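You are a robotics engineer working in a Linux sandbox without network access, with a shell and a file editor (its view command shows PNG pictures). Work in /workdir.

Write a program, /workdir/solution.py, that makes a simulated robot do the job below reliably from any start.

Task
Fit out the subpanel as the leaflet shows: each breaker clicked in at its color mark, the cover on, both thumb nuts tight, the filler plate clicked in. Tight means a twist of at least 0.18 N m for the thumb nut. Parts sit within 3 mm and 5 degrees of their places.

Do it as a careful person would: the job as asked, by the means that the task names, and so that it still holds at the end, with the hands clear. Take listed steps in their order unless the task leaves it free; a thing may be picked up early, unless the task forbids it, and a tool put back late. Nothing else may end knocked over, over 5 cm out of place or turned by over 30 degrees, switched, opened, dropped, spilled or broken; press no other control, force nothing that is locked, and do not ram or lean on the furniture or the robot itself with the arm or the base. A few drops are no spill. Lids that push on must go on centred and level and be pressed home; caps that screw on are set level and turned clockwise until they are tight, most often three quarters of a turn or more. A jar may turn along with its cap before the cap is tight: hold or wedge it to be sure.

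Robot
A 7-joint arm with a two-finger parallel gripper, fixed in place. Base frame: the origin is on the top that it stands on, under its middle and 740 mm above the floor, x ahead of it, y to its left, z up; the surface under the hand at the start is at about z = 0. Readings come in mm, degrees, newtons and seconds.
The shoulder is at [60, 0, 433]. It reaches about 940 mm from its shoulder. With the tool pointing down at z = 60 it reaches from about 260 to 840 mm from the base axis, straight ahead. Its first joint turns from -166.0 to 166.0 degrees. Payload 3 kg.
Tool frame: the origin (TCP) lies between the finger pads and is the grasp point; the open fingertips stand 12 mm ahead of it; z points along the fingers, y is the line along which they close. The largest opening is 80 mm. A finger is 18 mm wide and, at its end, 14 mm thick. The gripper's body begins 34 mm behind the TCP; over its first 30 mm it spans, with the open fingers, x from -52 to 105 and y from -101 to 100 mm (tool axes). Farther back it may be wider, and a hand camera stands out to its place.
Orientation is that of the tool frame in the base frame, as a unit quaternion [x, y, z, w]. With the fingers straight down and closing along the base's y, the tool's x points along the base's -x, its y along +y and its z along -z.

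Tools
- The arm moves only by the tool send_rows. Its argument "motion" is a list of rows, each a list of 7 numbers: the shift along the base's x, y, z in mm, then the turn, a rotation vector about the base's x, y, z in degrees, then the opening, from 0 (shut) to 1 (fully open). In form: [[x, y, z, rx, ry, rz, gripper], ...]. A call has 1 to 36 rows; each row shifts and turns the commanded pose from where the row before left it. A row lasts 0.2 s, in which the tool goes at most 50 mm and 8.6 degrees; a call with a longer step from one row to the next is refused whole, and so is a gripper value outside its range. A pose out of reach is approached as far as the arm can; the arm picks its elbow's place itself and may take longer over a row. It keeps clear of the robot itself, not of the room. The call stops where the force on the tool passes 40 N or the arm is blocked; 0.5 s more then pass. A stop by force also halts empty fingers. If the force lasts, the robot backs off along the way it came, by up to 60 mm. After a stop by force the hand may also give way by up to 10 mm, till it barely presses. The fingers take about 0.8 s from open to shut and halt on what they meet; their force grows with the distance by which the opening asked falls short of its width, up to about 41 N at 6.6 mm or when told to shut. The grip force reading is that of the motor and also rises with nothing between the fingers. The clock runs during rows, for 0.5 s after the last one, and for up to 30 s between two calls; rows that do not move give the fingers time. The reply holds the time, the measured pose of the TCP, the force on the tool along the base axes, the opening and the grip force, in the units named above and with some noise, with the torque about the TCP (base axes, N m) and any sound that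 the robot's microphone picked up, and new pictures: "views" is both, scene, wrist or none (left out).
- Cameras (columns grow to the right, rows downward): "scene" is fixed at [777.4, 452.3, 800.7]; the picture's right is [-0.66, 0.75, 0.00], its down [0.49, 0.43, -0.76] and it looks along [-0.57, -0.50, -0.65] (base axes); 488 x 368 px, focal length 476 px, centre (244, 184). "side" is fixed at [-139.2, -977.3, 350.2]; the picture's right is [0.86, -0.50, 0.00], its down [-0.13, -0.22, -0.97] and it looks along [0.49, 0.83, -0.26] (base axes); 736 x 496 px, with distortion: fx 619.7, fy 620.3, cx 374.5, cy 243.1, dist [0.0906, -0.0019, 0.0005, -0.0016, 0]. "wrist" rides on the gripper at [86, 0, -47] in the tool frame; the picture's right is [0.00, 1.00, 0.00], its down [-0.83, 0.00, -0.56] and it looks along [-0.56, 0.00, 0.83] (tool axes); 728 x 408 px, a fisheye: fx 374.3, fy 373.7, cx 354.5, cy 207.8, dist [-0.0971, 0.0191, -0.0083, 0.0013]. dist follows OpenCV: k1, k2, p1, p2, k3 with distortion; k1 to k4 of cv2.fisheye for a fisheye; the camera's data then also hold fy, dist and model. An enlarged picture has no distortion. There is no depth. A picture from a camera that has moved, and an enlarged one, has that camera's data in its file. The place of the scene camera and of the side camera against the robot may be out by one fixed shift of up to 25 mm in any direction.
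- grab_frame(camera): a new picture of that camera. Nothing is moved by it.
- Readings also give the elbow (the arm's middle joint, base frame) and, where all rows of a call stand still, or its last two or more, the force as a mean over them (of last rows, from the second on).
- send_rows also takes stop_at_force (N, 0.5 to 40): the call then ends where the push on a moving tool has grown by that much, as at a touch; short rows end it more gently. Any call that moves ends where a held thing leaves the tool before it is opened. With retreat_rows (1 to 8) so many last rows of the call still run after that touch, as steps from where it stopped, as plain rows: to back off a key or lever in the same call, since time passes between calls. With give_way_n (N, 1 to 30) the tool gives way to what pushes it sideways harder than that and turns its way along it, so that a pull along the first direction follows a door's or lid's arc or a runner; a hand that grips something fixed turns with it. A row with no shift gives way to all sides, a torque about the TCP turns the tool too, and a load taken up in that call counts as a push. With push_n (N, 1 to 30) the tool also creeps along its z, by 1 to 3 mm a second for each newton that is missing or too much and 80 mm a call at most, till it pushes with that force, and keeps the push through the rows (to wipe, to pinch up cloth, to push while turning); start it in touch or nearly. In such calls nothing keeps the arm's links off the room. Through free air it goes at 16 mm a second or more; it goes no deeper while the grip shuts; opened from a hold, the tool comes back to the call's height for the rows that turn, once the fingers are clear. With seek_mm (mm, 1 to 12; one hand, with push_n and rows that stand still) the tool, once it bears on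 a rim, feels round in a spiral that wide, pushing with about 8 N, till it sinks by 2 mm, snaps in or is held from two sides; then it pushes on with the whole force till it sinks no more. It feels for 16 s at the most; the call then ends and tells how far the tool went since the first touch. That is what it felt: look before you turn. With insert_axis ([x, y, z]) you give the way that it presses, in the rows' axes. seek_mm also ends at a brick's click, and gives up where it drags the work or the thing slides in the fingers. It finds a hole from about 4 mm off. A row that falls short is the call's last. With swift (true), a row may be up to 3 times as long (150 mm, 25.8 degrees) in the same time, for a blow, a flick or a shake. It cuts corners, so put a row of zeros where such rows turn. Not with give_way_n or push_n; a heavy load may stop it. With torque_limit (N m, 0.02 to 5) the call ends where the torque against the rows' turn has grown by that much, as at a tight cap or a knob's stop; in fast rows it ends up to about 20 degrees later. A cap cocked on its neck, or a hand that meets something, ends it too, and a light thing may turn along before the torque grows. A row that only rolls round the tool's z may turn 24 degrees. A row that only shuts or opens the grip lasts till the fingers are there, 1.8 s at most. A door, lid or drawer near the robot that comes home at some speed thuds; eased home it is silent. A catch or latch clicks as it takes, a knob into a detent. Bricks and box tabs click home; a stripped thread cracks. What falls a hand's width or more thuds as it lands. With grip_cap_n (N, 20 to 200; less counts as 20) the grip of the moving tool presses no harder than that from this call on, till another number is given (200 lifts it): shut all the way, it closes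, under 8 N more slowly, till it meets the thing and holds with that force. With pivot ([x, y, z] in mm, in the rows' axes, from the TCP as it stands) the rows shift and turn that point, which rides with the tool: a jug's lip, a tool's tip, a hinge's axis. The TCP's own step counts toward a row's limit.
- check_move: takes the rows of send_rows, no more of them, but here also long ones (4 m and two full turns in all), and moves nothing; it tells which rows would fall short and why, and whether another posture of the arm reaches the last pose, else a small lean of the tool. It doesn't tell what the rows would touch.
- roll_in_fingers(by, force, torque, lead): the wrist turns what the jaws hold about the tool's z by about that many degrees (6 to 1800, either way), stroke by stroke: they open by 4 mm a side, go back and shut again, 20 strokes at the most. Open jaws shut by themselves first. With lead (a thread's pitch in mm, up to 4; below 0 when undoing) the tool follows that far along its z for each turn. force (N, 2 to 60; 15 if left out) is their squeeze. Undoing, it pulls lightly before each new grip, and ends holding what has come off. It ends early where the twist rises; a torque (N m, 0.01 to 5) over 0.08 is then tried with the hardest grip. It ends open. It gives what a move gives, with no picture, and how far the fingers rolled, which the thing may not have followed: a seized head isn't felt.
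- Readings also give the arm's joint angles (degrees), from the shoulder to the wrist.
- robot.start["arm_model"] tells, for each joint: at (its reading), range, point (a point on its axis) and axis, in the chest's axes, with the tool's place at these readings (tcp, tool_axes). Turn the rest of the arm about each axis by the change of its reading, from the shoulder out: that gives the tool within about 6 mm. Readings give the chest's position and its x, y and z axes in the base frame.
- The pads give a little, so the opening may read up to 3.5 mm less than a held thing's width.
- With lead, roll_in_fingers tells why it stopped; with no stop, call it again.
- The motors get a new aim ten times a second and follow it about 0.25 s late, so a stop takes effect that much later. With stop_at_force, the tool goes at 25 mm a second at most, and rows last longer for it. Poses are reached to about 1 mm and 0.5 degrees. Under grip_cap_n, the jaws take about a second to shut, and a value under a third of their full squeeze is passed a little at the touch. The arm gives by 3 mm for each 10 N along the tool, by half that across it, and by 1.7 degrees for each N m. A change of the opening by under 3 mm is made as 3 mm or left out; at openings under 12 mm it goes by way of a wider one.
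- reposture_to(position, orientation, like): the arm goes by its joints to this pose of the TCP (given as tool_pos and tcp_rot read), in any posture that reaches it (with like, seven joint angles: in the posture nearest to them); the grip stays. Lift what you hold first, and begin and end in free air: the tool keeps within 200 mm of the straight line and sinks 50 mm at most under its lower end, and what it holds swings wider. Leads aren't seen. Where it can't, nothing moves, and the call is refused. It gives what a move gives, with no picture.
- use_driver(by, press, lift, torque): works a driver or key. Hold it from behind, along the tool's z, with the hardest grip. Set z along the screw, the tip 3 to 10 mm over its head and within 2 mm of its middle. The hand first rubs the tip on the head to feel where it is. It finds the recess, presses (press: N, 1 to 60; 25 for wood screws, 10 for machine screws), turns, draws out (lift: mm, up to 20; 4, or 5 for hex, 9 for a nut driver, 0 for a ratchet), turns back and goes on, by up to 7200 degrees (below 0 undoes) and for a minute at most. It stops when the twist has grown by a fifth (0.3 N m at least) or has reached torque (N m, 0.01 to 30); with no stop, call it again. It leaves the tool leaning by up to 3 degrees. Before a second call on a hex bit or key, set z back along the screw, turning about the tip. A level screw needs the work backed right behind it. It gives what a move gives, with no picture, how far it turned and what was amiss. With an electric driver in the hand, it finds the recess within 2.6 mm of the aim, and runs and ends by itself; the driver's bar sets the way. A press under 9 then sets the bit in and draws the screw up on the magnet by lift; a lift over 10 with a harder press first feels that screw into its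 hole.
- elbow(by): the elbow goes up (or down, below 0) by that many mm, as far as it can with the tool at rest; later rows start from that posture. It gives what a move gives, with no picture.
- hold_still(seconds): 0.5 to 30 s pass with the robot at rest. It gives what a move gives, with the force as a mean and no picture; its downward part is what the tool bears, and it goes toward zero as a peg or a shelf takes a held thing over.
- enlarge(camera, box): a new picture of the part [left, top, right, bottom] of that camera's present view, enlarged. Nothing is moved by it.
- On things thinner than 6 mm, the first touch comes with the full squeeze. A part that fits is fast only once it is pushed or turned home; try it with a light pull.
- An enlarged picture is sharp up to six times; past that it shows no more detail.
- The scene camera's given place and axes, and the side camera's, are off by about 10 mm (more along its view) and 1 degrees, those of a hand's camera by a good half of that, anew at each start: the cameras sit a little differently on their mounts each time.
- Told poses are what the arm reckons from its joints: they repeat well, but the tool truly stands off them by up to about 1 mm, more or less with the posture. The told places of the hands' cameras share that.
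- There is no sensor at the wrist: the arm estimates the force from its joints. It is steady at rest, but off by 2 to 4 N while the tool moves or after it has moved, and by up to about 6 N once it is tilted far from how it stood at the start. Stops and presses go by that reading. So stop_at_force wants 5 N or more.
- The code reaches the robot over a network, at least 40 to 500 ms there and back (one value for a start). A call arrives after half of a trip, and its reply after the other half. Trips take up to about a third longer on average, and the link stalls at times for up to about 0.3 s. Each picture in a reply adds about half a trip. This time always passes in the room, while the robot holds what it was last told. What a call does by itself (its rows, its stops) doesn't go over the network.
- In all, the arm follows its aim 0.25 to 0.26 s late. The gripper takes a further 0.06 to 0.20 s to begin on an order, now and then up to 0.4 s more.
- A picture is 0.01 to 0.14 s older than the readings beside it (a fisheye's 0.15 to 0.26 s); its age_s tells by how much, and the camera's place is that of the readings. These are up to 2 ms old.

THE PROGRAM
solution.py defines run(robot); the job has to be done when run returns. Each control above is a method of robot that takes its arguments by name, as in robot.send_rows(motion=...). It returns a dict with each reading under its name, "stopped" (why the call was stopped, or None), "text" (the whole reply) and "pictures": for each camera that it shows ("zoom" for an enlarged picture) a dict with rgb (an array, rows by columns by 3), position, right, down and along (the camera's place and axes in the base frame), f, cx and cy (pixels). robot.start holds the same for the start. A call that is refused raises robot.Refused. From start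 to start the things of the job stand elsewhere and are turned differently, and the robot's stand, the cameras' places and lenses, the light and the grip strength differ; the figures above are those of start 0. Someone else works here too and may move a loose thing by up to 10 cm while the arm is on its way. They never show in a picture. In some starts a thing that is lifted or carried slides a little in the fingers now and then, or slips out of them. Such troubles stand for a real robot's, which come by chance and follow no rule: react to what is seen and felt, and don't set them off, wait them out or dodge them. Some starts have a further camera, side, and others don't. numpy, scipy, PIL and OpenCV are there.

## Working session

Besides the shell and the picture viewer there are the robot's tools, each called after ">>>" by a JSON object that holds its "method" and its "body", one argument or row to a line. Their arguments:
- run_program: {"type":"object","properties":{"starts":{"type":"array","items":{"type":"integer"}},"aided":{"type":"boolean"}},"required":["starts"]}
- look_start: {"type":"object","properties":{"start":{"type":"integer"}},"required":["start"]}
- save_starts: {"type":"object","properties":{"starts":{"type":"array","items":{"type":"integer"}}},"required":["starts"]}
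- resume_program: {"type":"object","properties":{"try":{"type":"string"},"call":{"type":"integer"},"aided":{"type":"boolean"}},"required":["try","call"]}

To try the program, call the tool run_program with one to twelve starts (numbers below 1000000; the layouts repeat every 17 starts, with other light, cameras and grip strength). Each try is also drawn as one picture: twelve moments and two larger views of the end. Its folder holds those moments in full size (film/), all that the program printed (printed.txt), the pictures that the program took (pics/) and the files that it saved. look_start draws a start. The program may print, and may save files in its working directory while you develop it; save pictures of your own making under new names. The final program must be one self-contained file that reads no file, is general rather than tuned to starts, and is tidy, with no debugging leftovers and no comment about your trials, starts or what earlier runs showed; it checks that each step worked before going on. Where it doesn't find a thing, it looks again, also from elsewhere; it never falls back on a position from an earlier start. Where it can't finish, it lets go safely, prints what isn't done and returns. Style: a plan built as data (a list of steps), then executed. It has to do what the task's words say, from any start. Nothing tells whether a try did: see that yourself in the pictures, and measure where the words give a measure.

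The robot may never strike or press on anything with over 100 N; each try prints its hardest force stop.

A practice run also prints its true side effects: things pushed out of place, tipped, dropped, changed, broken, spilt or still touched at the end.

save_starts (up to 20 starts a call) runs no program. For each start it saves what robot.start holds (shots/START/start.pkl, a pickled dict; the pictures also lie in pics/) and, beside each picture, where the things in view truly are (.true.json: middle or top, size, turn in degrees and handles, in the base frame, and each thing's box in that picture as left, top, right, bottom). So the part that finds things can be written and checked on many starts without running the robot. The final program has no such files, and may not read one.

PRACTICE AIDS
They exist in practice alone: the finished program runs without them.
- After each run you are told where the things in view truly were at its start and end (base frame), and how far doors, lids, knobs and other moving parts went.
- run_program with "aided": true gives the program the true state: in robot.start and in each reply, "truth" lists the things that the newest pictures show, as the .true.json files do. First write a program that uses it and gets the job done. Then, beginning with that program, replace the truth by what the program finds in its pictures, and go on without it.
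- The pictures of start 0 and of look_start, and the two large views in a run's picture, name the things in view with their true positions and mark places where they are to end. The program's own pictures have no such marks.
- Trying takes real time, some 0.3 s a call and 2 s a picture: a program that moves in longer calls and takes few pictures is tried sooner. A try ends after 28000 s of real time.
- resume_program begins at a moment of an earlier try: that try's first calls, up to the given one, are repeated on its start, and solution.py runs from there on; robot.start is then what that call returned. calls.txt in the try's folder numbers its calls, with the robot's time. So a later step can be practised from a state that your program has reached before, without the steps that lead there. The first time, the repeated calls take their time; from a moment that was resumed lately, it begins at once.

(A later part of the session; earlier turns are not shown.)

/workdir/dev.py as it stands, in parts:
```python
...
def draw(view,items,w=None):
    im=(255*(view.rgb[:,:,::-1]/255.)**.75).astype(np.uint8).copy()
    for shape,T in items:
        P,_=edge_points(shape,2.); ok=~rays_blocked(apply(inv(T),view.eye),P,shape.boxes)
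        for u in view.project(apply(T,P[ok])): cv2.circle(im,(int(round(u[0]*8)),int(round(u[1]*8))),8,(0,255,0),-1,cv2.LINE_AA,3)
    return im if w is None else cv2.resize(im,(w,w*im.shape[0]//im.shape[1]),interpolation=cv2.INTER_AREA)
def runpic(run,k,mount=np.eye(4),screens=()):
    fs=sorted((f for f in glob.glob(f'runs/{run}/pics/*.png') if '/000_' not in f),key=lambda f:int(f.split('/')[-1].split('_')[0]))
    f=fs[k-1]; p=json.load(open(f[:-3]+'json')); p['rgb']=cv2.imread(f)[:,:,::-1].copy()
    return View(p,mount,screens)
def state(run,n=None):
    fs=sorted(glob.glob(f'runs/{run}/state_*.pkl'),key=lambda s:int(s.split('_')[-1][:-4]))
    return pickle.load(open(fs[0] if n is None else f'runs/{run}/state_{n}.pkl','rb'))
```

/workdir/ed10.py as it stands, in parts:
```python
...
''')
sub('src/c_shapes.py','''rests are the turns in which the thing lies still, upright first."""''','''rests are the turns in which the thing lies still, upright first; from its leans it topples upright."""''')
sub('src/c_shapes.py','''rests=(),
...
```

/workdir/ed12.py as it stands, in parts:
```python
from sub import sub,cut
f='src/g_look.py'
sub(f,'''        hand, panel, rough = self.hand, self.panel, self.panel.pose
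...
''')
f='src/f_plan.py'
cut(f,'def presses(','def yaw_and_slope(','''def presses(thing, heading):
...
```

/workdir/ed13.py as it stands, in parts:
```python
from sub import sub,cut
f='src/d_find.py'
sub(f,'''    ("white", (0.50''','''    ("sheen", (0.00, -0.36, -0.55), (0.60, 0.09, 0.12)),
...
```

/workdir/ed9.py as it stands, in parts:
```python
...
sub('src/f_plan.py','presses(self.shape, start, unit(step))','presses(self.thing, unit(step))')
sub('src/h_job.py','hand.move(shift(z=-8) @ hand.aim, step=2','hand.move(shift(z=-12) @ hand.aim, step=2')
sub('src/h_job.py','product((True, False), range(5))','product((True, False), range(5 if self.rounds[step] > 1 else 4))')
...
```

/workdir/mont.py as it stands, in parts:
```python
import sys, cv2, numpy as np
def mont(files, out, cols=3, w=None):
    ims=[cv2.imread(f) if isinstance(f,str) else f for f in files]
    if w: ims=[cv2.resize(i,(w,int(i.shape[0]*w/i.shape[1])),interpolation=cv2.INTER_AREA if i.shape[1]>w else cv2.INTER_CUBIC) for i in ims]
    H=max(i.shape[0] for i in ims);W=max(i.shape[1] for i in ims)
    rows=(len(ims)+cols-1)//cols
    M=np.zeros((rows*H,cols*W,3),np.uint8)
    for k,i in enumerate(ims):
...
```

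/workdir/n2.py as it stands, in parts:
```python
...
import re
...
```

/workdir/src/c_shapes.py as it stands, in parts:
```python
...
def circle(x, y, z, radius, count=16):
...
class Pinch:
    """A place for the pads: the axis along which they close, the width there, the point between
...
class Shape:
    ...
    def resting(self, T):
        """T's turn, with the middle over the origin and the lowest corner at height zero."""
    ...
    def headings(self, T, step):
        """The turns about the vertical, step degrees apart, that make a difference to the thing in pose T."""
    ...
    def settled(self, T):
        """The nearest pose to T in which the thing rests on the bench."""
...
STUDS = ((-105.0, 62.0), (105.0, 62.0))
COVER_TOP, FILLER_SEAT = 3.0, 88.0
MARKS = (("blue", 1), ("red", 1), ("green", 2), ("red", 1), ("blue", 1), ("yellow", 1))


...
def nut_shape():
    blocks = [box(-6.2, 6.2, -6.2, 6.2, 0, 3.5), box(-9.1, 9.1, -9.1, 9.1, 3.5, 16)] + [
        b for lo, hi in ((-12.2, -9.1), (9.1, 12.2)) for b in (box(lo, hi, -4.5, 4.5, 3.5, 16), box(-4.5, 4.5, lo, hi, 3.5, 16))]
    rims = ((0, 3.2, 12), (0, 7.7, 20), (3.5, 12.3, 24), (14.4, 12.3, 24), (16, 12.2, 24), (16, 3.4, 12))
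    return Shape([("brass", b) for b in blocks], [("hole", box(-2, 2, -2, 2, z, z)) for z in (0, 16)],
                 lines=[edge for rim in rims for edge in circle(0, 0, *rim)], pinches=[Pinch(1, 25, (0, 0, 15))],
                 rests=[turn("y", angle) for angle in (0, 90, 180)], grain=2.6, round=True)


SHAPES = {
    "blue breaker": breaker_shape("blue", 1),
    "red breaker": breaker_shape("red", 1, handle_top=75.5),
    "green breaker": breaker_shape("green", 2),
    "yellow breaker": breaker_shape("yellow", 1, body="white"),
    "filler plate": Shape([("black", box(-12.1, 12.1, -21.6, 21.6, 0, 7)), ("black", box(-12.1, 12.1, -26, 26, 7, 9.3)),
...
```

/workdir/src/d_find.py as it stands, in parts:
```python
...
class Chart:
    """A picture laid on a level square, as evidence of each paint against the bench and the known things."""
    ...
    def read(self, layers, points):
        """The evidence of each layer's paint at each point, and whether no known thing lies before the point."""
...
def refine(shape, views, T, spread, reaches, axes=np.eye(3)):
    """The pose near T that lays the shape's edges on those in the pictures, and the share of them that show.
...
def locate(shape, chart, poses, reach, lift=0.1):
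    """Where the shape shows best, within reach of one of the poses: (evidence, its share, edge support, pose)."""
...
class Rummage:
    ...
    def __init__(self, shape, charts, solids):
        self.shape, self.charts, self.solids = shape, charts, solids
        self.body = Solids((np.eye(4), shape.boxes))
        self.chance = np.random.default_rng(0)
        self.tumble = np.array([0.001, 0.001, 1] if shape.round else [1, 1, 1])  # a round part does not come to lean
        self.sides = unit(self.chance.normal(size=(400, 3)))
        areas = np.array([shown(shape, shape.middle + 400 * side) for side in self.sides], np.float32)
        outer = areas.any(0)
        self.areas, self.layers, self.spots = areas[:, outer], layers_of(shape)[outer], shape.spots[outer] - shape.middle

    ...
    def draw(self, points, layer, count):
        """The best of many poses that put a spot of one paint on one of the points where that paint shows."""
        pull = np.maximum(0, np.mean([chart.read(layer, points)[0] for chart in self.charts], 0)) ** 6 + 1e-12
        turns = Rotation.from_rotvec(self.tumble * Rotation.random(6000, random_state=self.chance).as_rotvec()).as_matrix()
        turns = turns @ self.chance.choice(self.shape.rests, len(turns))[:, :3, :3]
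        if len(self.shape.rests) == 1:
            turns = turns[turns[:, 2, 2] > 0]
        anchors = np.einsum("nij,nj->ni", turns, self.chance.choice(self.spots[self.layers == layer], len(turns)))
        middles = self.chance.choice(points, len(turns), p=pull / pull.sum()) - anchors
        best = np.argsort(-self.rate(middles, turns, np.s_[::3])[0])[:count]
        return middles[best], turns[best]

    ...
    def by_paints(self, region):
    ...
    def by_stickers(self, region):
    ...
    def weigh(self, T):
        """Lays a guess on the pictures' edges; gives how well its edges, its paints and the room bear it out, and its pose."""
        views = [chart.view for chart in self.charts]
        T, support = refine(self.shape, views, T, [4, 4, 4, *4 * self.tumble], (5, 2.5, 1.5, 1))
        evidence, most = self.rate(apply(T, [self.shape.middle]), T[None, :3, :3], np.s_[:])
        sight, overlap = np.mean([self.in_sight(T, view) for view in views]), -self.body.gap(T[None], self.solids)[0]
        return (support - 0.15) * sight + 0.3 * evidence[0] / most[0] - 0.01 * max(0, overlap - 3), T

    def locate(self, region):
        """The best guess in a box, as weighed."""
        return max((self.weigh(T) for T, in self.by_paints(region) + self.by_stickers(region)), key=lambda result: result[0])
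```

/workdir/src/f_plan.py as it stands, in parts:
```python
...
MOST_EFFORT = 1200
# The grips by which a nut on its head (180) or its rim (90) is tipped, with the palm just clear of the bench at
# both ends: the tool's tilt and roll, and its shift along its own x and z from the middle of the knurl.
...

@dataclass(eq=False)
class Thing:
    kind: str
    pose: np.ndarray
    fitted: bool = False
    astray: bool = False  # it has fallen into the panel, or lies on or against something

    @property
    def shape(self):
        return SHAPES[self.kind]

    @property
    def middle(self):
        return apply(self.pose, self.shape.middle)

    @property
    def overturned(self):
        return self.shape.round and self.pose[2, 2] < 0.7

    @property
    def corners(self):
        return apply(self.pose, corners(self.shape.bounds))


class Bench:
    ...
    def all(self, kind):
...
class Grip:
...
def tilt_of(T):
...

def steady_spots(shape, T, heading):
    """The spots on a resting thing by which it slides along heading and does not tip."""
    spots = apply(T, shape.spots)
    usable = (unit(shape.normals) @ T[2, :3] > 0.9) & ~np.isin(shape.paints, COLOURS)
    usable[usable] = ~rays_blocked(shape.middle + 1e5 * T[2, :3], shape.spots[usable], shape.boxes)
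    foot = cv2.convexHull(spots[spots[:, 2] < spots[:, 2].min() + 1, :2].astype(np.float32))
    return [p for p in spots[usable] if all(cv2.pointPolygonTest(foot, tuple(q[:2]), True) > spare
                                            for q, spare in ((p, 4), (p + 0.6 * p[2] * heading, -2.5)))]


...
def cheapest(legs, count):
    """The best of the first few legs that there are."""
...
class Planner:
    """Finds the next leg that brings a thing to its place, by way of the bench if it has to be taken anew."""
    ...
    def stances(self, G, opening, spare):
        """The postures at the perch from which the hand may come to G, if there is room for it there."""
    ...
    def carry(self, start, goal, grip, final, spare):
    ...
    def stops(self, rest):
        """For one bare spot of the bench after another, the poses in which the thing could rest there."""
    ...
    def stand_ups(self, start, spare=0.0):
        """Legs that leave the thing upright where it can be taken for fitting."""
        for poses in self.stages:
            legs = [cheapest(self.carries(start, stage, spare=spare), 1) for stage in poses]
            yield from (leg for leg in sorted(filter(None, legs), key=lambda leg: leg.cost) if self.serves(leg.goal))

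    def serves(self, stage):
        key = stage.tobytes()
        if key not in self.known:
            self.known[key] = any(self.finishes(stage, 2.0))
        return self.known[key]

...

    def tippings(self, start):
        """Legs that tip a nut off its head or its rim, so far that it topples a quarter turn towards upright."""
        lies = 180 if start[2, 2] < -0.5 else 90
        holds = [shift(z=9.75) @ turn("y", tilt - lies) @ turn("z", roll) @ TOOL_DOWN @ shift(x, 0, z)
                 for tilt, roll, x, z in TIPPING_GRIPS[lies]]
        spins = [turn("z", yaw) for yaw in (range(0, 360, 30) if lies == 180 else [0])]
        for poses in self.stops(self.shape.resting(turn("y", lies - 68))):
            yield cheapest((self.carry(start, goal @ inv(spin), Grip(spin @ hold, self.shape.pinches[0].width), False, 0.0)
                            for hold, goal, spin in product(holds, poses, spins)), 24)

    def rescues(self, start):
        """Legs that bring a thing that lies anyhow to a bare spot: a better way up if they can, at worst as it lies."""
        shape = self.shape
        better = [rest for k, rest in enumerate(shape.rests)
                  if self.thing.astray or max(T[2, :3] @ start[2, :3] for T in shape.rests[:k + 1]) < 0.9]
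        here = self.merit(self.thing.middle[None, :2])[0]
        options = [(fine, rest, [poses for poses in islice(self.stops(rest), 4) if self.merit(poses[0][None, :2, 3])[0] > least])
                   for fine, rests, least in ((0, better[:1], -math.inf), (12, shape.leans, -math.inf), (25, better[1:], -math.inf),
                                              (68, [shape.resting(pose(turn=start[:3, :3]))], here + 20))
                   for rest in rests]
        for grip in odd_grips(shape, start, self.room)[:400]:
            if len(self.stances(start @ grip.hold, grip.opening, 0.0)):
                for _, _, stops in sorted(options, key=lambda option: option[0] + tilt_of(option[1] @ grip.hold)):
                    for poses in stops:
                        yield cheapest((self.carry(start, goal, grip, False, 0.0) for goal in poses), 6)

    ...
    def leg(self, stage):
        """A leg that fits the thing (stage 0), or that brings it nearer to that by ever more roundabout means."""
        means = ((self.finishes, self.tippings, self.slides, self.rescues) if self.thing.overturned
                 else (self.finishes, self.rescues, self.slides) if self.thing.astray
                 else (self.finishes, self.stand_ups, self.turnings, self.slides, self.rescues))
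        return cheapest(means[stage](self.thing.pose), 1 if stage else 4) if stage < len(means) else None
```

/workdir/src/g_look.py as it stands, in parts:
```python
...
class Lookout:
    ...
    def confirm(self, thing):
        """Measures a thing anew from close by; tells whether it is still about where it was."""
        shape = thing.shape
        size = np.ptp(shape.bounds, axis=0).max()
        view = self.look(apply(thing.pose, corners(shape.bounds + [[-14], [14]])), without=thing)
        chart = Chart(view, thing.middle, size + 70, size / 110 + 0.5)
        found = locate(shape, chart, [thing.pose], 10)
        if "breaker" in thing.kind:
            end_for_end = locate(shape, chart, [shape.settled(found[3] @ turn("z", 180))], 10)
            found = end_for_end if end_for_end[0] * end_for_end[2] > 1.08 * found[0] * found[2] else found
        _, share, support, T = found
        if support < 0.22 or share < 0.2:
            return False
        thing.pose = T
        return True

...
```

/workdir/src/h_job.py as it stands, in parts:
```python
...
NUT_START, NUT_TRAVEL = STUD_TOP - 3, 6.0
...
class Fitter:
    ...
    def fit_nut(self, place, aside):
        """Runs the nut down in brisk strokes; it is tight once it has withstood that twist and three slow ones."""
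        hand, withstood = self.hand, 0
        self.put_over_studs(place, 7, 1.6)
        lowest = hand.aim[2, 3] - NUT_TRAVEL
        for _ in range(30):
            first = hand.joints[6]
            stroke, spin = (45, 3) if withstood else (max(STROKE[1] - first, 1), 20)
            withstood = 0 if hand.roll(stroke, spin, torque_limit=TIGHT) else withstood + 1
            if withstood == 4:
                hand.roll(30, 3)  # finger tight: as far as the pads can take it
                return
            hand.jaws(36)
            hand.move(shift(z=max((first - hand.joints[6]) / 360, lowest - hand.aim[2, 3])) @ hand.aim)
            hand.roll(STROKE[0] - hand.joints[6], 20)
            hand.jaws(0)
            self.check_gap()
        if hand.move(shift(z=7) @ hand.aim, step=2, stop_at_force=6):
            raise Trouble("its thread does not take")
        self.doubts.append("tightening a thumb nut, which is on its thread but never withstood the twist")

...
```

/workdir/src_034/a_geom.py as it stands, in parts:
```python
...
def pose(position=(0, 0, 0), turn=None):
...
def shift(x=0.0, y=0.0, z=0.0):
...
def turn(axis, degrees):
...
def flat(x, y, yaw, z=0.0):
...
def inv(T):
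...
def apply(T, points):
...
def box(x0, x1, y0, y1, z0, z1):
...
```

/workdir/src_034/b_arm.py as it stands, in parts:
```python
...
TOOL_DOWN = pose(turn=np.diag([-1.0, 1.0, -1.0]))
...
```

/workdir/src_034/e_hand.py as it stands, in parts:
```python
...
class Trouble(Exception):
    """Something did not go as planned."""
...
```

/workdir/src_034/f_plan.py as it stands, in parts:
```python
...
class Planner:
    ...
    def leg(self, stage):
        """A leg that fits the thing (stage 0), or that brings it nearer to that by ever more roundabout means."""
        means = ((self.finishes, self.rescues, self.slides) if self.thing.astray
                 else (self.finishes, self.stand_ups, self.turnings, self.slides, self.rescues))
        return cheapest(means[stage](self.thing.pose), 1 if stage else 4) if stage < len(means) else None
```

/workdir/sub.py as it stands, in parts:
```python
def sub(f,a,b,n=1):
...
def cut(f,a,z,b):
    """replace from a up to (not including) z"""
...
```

```bash
cd /workdir; export OMP_NUM_THREADS=1 OPENBLAS_NUM_THREADS=1; grep -h "confirm True thumb" runs/034_start*/log.txt | sed 's/.*nut \[//; s/\].*//' | awk '{printf "%s ",$2}'; echo; grep -h "] hold" -B3 runs/034_start7000/log.txt | grep -A3 "thumb nut" | grep hold; cat > n3.py <<'E'
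exec(open('dev.py').read())
mount=state('034_start7000')['mount']; base=SHAPES['thumb nut']
V=[(runpic('034_start7000',k,mount),c) for k,c in ((71,(675,142)),(79,(675,139)),(83,(675,138)))]
V3=[runpic('034_start7000',k,mount) for k in (76,77,78,79)]
T=flat(675,139,0)@base.rests[2]
ch=Chart(V[1][0],[675,139,8],94,.72); T=locate(base,ch,[T],10)[3]; print(T[:3,3])
import copy
for name,(zs,rs) in dict(boss=(np.arange(-1,1.1,.5),np.arange(7,8.6,.25)),rim=(np.arange(2.5,6.6,.5),np.arange(10,13.1,.25))).items():
    print(name,rs)
    for z in zs:
        row=[]
        for r in rs:
            s=copy.copy(base); s.edges=np.array(circle(0,0,z,r,32)); s.boxes=[box(-5,5,-5,5,2,15)]
            row.append(refine(s,V3,T,[.01]*6,[.5])[1])
        print(z,(np.array(row)*100).round().astype(int))
ims=[draw(v,[(base,T)]) for v in V3]
from PIL import Image
cv2.imwrite('pics.png',np.hstack([cv2.resize(im[im.shape[0]//4:3*im.shape[0]//4,im.shape[1]//4:3*im.shape[1]//4],(380,380)) for im in ims]))
E
python3 n3.py
```

```text
0.29 0.45 0.38 0.52 0.32 0.33 0.33 0.36 0.48 0.24 0.33 0.53 0.26 0.51 0.4 0.32 0.29 0.5 0.33 0.38 0.42 0.42 0.37 0.24 0.4 0.35 0.35 0.3 0.4 0.27 0.29 0.34 0.4 0.36 0.41 0.35 
[447 t840 p63] hold 0.61 tool-frame shift [-0.16  0.33  0.4 ] turn [0.2 0.  0. ]
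[466 t874 p65] hold 0.54 tool-frame shift [-0.11 -0.09  0.32] turn [-0.1  0.4 -0. ]
[559 t1049 p67] hold 0.38 tool-frame shift [ 1.14 -0.14  1.14] turn [-0.   0.8 -0. ]
[597 t1112 p72] hold 0.51 tool-frame shift [ 0.86 -0.27  1.36] turn [-0.2 -2.1 -0. ]
[793 t1476 p80] hold 0.5 tool-frame shift [ 0.93 -0.27  1.84] turn [-0.2 -2.4 -0. ]
[969 t1801 p82] hold 0.49 tool-frame shift [ 1.73 -0.39  1.46] turn [-0.4 -2.5 -0. ]
[1145 t2115 p84] hold 0.47 tool-frame shift [ 3.24 -0.35  0.81] turn [-0.2 -4.1  0. ]
[675.25 139.2   16.  ]
boss [7.   7.25 7.5  7.75 8.   8.25 8.5 ]
-1.0 [ 2  6 15 22 20 23 23]
-0.5 [ 2  7  9 19 33 29 18]
0.0 [ 4  8  7 14 37 34 17]
0.5 [ 6  7  9 19 28 29 25]
1.0 [ 6  8 16 20 19 24 28]
rim [10.   10.25 10.5  10.75 11.   11.25 11.5  11.75 12.   12.25 12.5  12.75 13.  ]
2.5 [ 7  4  3  3  6 10 19 26 30 30 22 15 11]
3.0 [ 7  6  5  2  6 10 10 23 40 33 19 15 12]
3.5 [ 6  8  6  4  5  8  9 20 40 31 21 16 14]
4.0 [ 7  6  6  7  7  6 11 23 27 26 25 21 13]
4.5 [ 9  6  6  9  8  8 15 20 19 19 25 24 16]
5.0 [ 9  7  7  7  8 15 17 15 16 16 20 21 20]
5.5 [ 7  9  9  7 10 17 17 12 14 16 15 18 21]
6.0 [ 6  9 10 10 13 16 15 13 14 15 12 16 20]
6.5 [ 7  8 10 13 15 15 12 13 14 13 11 13 18]
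```

View /workdir/pics.png

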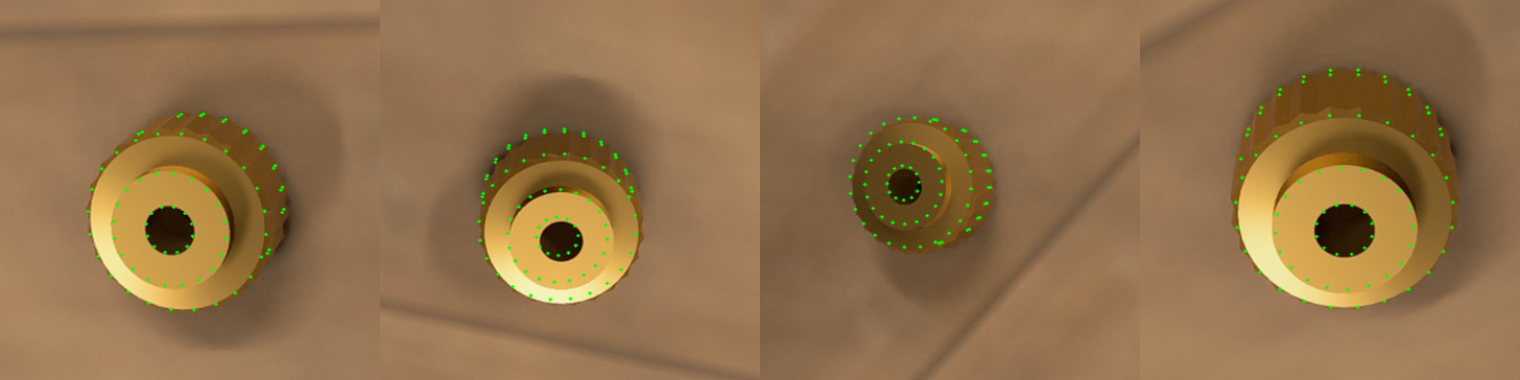

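```bash
cd /workdir; export OMP_NUM_THREADS=1 OPENBLAS_NUM_THREADS=1; PYTHONPATH=. python3 - <<'E'
from sub import *
sub('src/c_shapes.py','(0, 3.2, 12), (0, 7.7, 20), (3.5, 12.3, 24)','(0, 3.3, 12), (0, 8, 24), (3.5, 12.2, 24)')
cut('src/g_look.py','''        if "breaker" in thing.kind:
            end_for_end''','''        _, share, support, T = found''','''        rivals = [[shape.settled(found[3] @ turn("z", 180))]] if "breaker" in thing.kind else []
        if shape.round:
            rivals = [[flat(*thing.middle[:2], yaw) @ rest for yaw in shape.headings(rest, 15)] for rest in shape.rests]
        for rival in (locate(shape, chart, poses, 10) for poses in rivals):
            found = rival if rival[0] * rival[2] > 1.08 * found[0] * found[2] else found
''')
sub('src/g_look.py','''        """Measures a thing anew from close by; tells whether it is still about where it was."""''','''        """Measures anew from close by where a thing lies and which way round; tells whether it is still there."""''')
sub('src/h_job.py','''        lowest = hand.aim[2, 3] - NUT_TRAVEL
        for _ in range(30):''','''        if hand.pose[2, 3] < (place @ self.hold)[2, 3] - 3.5:
            self.held.pose = self.held.shape.settled(self.held.pose @ turn("y", 180))
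            raise Trouble("it meets no thread, as if it were upside down")
        lowest = hand.aim[2, 3] - NUT_TRAVEL
        for _ in range(26):''')
E
cat > n4.py <<'E'
exec(open('dev.py').read())
st=state('034_start7000',584)
for where in ((675,139),(862,87),(500,100),(75,400)):
  for rest,yaws in ((2,[0]),(1,range(0,360,60))):
    for yaw in yaws:
        b=Bench(); b.things=[Thing(*t) for t in st['things']]; b.feet=st['firm']; b.ground=st['ground']
        th=[t for t in b.all('thumb nut') if not t.fitted][0]; th.pose=flat(*where,yaw)@th.shape.rests[rest]
        P=Planner(b,th,[b.all('panel')[0].pose@shift(*STUDS[1],NUT_START)]); t0=time.time(); leg=P.leg(0) or P.leg(1)
        print(where,rest,yaw,f'{time.time()-t0:.1f}s',None if leg is None else (round(leg.cost),round(tilt_of(th.pose@leg.grip.hold)),round(tilt_of(leg.goal@leg.grip.hold)),apply(leg.goal,th.shape.middle).round(),leg.posture.round()),flush=True)
E
python3 n4.py > /tmp/n4.txt 2>&1 & (python3 n2.py runs/034_start7000 runs/033_start6014; python3 rum.py /tmp/a.pkl 5013.7 5013.8 5013.9 5013.10 5016.5 5016.6 5001.2 5004.1 5007.2 5022.4 5022.7); wait; cat /tmp/n4.txt
```

```text
7000 62 True  473 0.94 0.28 |  389 0.90 0.11 |  466 0.94 0.15    0.31 0.52
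7000 64 True  459 0.92 0.45 |  352 0.81 0.17 |  459 0.93 0.29    0.29 0.64
7000 66 True  418 0.89 0.38 |  298 0.81 0.14 |  407 0.89 0.33    0.26 0.85
7000 68 True  465 0.91 0.50 |  405 0.91 0.19 |  474 0.93 0.32    0.33 0.65
7000 71 True  457 0.90 0.32 |  355 0.78 0.22 |  453 0.89 0.50    0.54 1.55
7000 79 True  455 0.89 0.31 |  364 0.80 0.23 |  453 0.89 0.49    0.59 1.57
7000 81 True  448 0.88 0.32 |  369 0.81 0.22 |  453 0.89 0.51    0.57 1.58
7000 83 True  455 0.89 0.35 |  371 0.82 0.22 |  460 0.90 0.51    0.53 1.48
6014 58 True  480 0.95 0.26 |  374 0.92 0.12 |  464 0.93 0.18    0.37 0.65
6014 62 True  463 0.93 0.38 |  405 0.91 0.14 |  448 0.90 0.18    0.32 0.47
6014 64 True  415 0.88 0.30 |  319 0.87 0.11 |  405 0.89 0.25    0.29 0.80
6014 68 True  452 0.90 0.44 |  366 0.85 0.18 |  444 0.89 0.28    0.33 0.62
5013.7 thumb nut        5.0s score 0.47 tilt 180 (0, array([0.4, 0.9, 3.1])) 
5013.8 thumb nut        7.1s score 0.39 tilt 180 (0, array([1. , 0.4, 1.9])) 
5013.9 thumb nut        5.1s score 0.40 tilt   0 (0, array([1.8, 0.6, 0.6])) 
5013.10 thumb nut        6.3s score 0.41 tilt 180 (0, array([-0.3,  0. ,  3.8])) 
5016.5 thumb nut        4.6s score 0.60 tilt   0 (0, array([ 0.4,  1.2, -0.1])) 
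5016.6 thumb nut        6.2s score 0.41 tilt 180 (0, array([0.4, 1.1, 2.8])) 
5001.2 thumb nut        4.2s score 0.41 tilt 180 (0, array([1.5, 0.6, 3.3])) 
5004.1 thumb nut        4.8s score 0.24 tilt 180 (0, array([-1. , -0.5,  2.5])) 
5007.2 thumb nut        4.4s score 0.45 tilt 180 (0, array([-0.2,  1.5,  4.5])) 
5022.4 thumb nut        5.1s score 0.44 tilt 180 (0, array([0.1, 0.8, 5.7])) 
5022.7 thumb nut        7.4s score 0.42 tilt 180 (0, array([0.4, 0.3, 3. ])) 
(675, 139) 2 0 2.3s (27, 44, 24, array([500., 125.,  14.]), array([   4.,   37.,   17.,  119., -105.,   40.,  -40.]))
(675, 139) 1 0 0.7s (37, 26, 42, array([500., 125.,  10.]), array([   6.,   61.,    8.,   64.,   -2.,   80., -168.]))
(675, 139) 1 60 0.3s (46, 26, 42, array([500., 125.,  10.]), array([ -17.,   73.,   57.,   75.,  -68.,   91., -192.]))
(675, 139) 1 120 0.6s (25, 46, 22, array([500., 125.,  10.]), array([ 21.,  43.,   7., 106., -69.,  55., -40.]))
(675, 139) 1 180 0.8s (22, 26, 42, array([500., 125.,  10.]), array([ 28.,  38.,  -9., 129.,  21., -11.,   0.]))
(675, 139) 1 240 0.8s (27, 26, 42, array([500., 125.,  10.]), array([-11.,  38.,  22., 120.,  42.,  12., -96.]))
(675, 139) 1 300 0.9s (29, 26, 42, array([500., 125.,  10.]), array([  -8.,   48.,   14.,   93.,   16.,   53., -128.]))
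(862, 87) 2 0 1.7s (33, 44, 24, array([500., 125.,  14.]), array([  17.,   58.,  -11.,   97.,    2.,  -18., -168.]))
(862, 87) 1 0 0.1s None
(862, 87) 1 60 0.1s None
(862, 87) 1 120 0.1s None
(862, 87) 1 180 0.7s (30, 26, 42, array([500., 125.,  10.]), array([  7.,  55.,  -1.,  88., -10.,  11.,  16.]))
(862, 87) 1 240 1.0s (47, 26, 42, array([500., 125.,  10.]), array([ -5.,  62.,   9.,  71.,  24.,  37., -80.]))
(862, 87) 1 300 0.1s None
(500, 100) 2 0 2.2s (24, 44, 24, array([500., 125.,  14.]), array([ 4., 45.,  5., 98.,  3., 81.,  8.]))
(500, 100) 1 0 1.0s (24, 46, 22, array([500., 125.,  10.]), array([ 4., 47.,  5., 95.,  3., 84.,  8.]))
(500, 100) 1 60 0.1s None
(500, 100) 1 120 0.1s None
(500, 100) 1 180 0.1s None
(500, 100) 1 240 0.9s (25, 26, 42, array([500., 125.,  10.]), array([-49.,  34.,  41., 155., -19., -10., -56.]))
(500, 100) 1 300 0.9s (25, 46, 22, array([500., 125.,  10.]), array([ -8.,  34.,   2., 120.,  40.,  63.,  24.]))
(75, 400) 2 0 3.3s (25, 44, 24, array([ 75., 375.,  14.]), array([ 68.,  23.,  37., 152., -99.,  55., -16.]))
(75, 400) 1 0 0.1s None
(75, 400) 1 60 0.3s (28, 26, 42, array([ 75., 375.,  10.]), array([  27.,   43.,   52.,  129.,  -32.,   53., -136.]))
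(75, 400) 1 120 1.1s (27, 46, 22, array([ 75., 375.,  10.]), array([ 91.,  38.,   8., 112., -21.,  76.,  -8.]))
(75, 400) 1 180 2.0s (24, 46, 22, array([ 75., 375.,  10.]), array([ 93.,  26.,  16., 138., -64.,  59., -16.]))
(75, 400) 1 240 1.4s (26, 46, 22, array([ 75., 375.,  10.]), array([  53.,   20.,   42.,  162., -137.,   52.,  -16.]))
(75, 400) 1 300 4.4s (52, 26, 42, array([450., 125.,  10.]), array([ 101.,   17.,  -12.,  152.,  124.,   19., -152.]))
```

```bash
cd /workdir; export OMP_NUM_THREADS=1 OPENBLAS_NUM_THREADS=1; PYTHONPATH=. python3 - <<'E'
from sub import *
sub('src/f_plan.py','''        means = ((self.finishes, self.tippings, self.slides, self.rescues) if self.thing.overturned
                 else (self.finishes, self.rescues, self.slides) if self.thing.astray
''','''        means = ((self.finishes, self.rescues, self.slides) if self.thing.astray
''')
sub('src/f_plan.py','''    @property
    def overturned(self):
        return self.shape.round and self.pose[2, 2] < 0.7

''','')
cut('src/f_plan.py','    def tippings(self, start):','    def rescues(self, start):','')
sub('src/f_plan.py','''        """Legs that leave the thing upright where it can be taken for fitting."""
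''','''        """Legs that leave the thing upright where it can be taken for fitting."""
        if self.shape.round and start[2, 2] < 0.7:
            yield from self.tippings(start)
            return
''')
sub('src/f_plan.py','''    def serves(self, stage):''','''    def tippings(self, start):
        """Legs that tip a nut off its head or its rim, so far that it topples a quarter turn towards upright."""
        lies = 180 if start[2, 2] < -0.5 else 90
        spins = [turn("z", yaw) for yaw in (range(0, 360, 30) if lies == 180 else [0])]
        for poses in self.stops(self.shape.resting(turn("y", lies - 68))):
            if lies == 180:
                poses = [goal for goal in poses if any(len(self.stances(self.shape.settled(goal) @ grip.hold, grip.opening, 4.0))
                                                       for grip in tipping_grips(90))]
            yield cheapest((self.carry(start, goal @ inv(spin), Grip(spin @ grip.hold, grip.width), False, 0.0)
                            for grip, goal, spin in product(tipping_grips(lies), poses, spins)), 24)

    def serves(self, stage):''')
cut('src/f_plan.py','# The grips by which a nut on its head','\n\n@dataclass(eq=False)\nclass Thing','')
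sub('src/f_plan.py','''def steady_spots(''','''def tipping_grips(lies):
    """The grips that tip a nut from its head (180) or its rim (90) with the palm just clear of the bench at both ends."""
    leanings = {180: ((44, 0, 6, -9), (26, 180, -5, -10)), 90: ((46, 0, 4, -8), (26, 180, 2, -9))}
    return [Grip(shift(z=KNURL_MIDDLE) @ turn("y", tilt - lies) @ turn("z", roll) @ TOOL_DOWN @ shift(x, 0, z), KNURL_WIDTH)
            for tilt, roll, x, z in leanings[lies]]


def steady_spots(''')
sub('src/c_shapes.py','''COVER_TOP, FILLER_SEAT = 3.0, 88.0
''','''COVER_TOP, FILLER_SEAT = 3.0, 88.0
KNURL_WIDTH, KNURL_MIDDLE = 25.0, 9.75
''')
sub('src/c_shapes.py','''                 lines=[edge for rim in rims for edge in circle(0, 0, *rim)], pinches=[Pinch(1, 25, (0, 0, 15))],
''','''                 lines=[edge for rim in rims for edge in circle(0, 0, *rim)], pinches=[Pinch(1, KNURL_WIDTH, (0, 0, 15))],
''')
sub('src/d_find.py','''        self.tumble = np.array([0.001, 0.001, 1] if shape.round else [1, 1, 1])  # a round part does not come to lean''','''        self.tumble = 0.001 if shape.round else 1.0  # a round part is first looked for upright''')
sub('src/d_find.py','''        turns = turns @ self.chance.choice(self.shape.rests, len(turns))[:, :3, :3]
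        if len(self.shape.rests) == 1:
''','''        if len(self.shape.rests) == 1:
''')
sub('src/d_find.py','[4, 4, 4, *4 * self.tumble]','[4, 4, 4, 4 * self.tumble, 4 * self.tumble, 4]')
cut('src/d_find.py','    def locate(self, region):',None,'''    def locate(self, region):
        """The best guess in a box, as weighed."""
        shape, guesses = self.shape, [T for T, in self.by_paints(region) + self.by_stickers(region)]
        if shape.round:
            guesses += [pose(apply(guesses[0], shape.middle)) @ pose(turn=(turn("z", yaw) @ rest)[:3, :3]) @ pose(-shape.middle)
                        for rest in shape.rests[1:] for yaw in shape.headings(rest, 20)]
        return max(map(self.weigh, guesses), key=lambda result: result[0])
''')
E
sed -n 1,14p src/f_plan.py; sed -i 's/leg=P.leg(0) or P.leg(1)/leg=P.leg(0) or P.leg(1) or P.leg(2)/' n4.py; python3 n4.py > /tmp/n4.txt 2>&1 & python3 rum.py /tmp/a.pkl 5013.7 5013.8 5013.9 5013.10 5016.5 5016.6 5001.2 5004.1 5007.2 5022.4 5022.7; wait; cat /tmp/n4.txt
```

```text
# --------------------------------------------------------------------------
# What stands on the bench, and how a thing can be carried across it
# --------------------------------------------------------------------------

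UNSEEN_TOP = 470.0
LOOSE_TOP = 88.0
CARRY_HEIGHTS = ((88, 88), (88, 105), (105, 105), (88, 117), (117, 117), (88, 129), (129, 129), (152, 152))
GRIP_TILTS = (0, 22, -22, 27, -27, 13, -13, 35, -35, 43, -43)
SHARES = np.linspace(0, 1, 9)
MOST_EFFORT = 1200


5013.7 thumb nut        8.5s score 0.57 tilt   0 (0, array([0.2, 0.9, 0.1])) 
5013.8 thumb nut       10.9s score 0.49 tilt   0 (0, array([ 1.2,  0.3, -0.1])) 
5013.9 thumb nut        6.8s score 0.37 tilt   0 (0, array([1.7, 0.4, 1.3])) 
5013.10 thumb nut       10.2s score 0.54 tilt   0 (0, array([-0.3,  0.1,  1.2])) 
5016.5 thumb nut        5.4s score 0.58 tilt   0 (0, array([ 0.4,  1.1, -0.2])) 
5016.6 thumb nut        6.8s score 0.54 tilt   0 (0, array([0.4, 1. , 0.1])) 
5001.2 thumb nut        4.8s score 0.46 tilt   0 (0, array([1.3, 0.8, 1.5])) 
5004.1 thumb nut        5.4s score 0.27 tilt   0 (0, array([-1.2, -0.4, -0.2])) 
5007.2 thumb nut        6.8s score 0.52 tilt   0 (0, array([-0.3,  1.6,  1.7])) 
5022.4 thumb nut        6.1s score 0.49 tilt   0 (0, array([0.1, 0.5, 2.9])) 
5022.7 thumb nut        9.2s score 0.55 tilt   0 (0, array([ 0.4,  0.3, -0.1])) 
(675, 139) 2 0 4.3s (28, 44, 24, array([625., 150.,  14.]), array([ 27.,  54.,  -0.,  83., -40.,  72., -40.]))
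(675, 139) 1 0 1.4s (37, 26, 42, array([500., 125.,  10.]), array([   6.,   61.,    8.,   64.,   -2.,   80., -168.]))
(675, 139) 1 60 0.6s (46, 26, 42, array([500., 125.,  10.]), array([ -17.,   73.,   57.,   75.,  -68.,   91., -192.]))
(675, 139) 1 120 1.1s (25, 46, 22, array([500., 125.,  10.]), array([ 21.,  43.,   7., 106., -69.,  55., -40.]))
(675, 139) 1 180 1.3s (22, 26, 42, array([500., 125.,  10.]), array([ 28.,  38.,  -9., 129.,  21., -11.,   0.]))
(675, 139) 1 240 1.4s (27, 26, 42, array([500., 125.,  10.]), array([-11.,  38.,  22., 120.,  42.,  12., -96.]))
(675, 139) 1 300 1.6s (29, 26, 42, array([500., 125.,  10.]), array([  -8.,   48.,   14.,   93.,   16.,   53., -128.]))
(862, 87) 2 0 3.6s (34, 44, 24, array([625., 150.,  14.]), array([  17.,   58.,  -11.,   97.,    2.,  -18., -168.]))
(862, 87) 1 0 3.3s (44, 22, 22, array([625., 150.,  12.]), array([ 9., 59., -4., 80.,  0., 20.,  8.]))
(862, 87) 1 60 2.6s (102, 35, 35, array([625., 150.,  12.]), array([ 38.,  91., -74.,  70., 121.,  78.,  80.]))
(862, 87) 1 120 0.5s None
(862, 87) 1 180 1.3s (30, 26, 42, array([500., 125.,  10.]), array([  7.,  55.,  -1.,  88., -10.,  11.,  16.]))
(862, 87) 1 240 1.8s (47, 26, 42, array([500., 125.,  10.]), array([ -5.,  62.,   9.,  71.,  24.,  37., -80.]))
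(862, 87) 1 300 0.7s None
(500, 100) 2 0 4.4s (22, 44, 24, array([625., 150.,  14.]), array([ 4., 45.,  5., 98.,  3., 81.,  8.]))
(500, 100) 1 0 1.7s (24, 46, 22, array([500., 125.,  10.]), array([ 4., 47.,  5., 95.,  3., 84.,  8.]))
(500, 100) 1 60 4.7s (26, 0, 0, array([500., 125.,  12.]), array([ -18.,   26.,   26.,  142.,  -37.,   18., -200.]))
(500, 100) 1 120 2.6s (28, 13, 13, array([500., 125.,  12.]), array([  64.,   29.,  -37.,  146.,   22.,   11., -112.]))
(500, 100) 1 180 1.8s (40, 35, 35, array([625., 150.,  12.]), array([  5.,  37.,   5., 111.,   3.,  66.,   8.]))
(500, 100) 1 240 0.8s (25, 26, 42, array([500., 125.,  10.]), array([-49.,  34.,  41., 155., -19., -10., -56.]))
(500, 100) 1 300 0.8s (25, 46, 22, array([500., 125.,  10.]), array([ -8.,  34.,   2., 120.,  40.,  63.,  24.]))
(75, 400) 2 0 4.1s (23, 44, 24, array([  0., 375.,  14.]), array([ 97.,  31.,   7., 126., -38.,  64., -16.]))
(75, 400) 1 0 0.6s (16, 0, 0, array([ 75., 375.,  12.]), array([ 94.,  18.,  -5., 154.,   9.,   9.,  80.]))
(75, 400) 1 60 0.3s (28, 26, 42, array([ 75., 375.,  10.]), array([  27.,   43.,   52.,  129.,  -32.,   53., -136.]))
(75, 400) 1 120 1.0s (27, 46, 22, array([ 75., 375.,  10.]), array([ 91.,  38.,   8., 112., -21.,  76.,  -8.]))
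(75, 400) 1 180 1.1s (24, 46, 22, array([ 75., 375.,  10.]), array([ 93.,  26.,  16., 138., -64.,  59., -16.]))
(75, 400) 1 240 0.9s (26, 46, 22, array([ 75., 375.,  10.]), array([  53.,   20.,   42.,  162., -137.,   52.,  -16.]))
(75, 400) 1 300 4.3s (52, 26, 42, array([450., 125.,  10.]), array([ 101.,   17.,  -12.,  152.,  124.,   19., -152.]))
```

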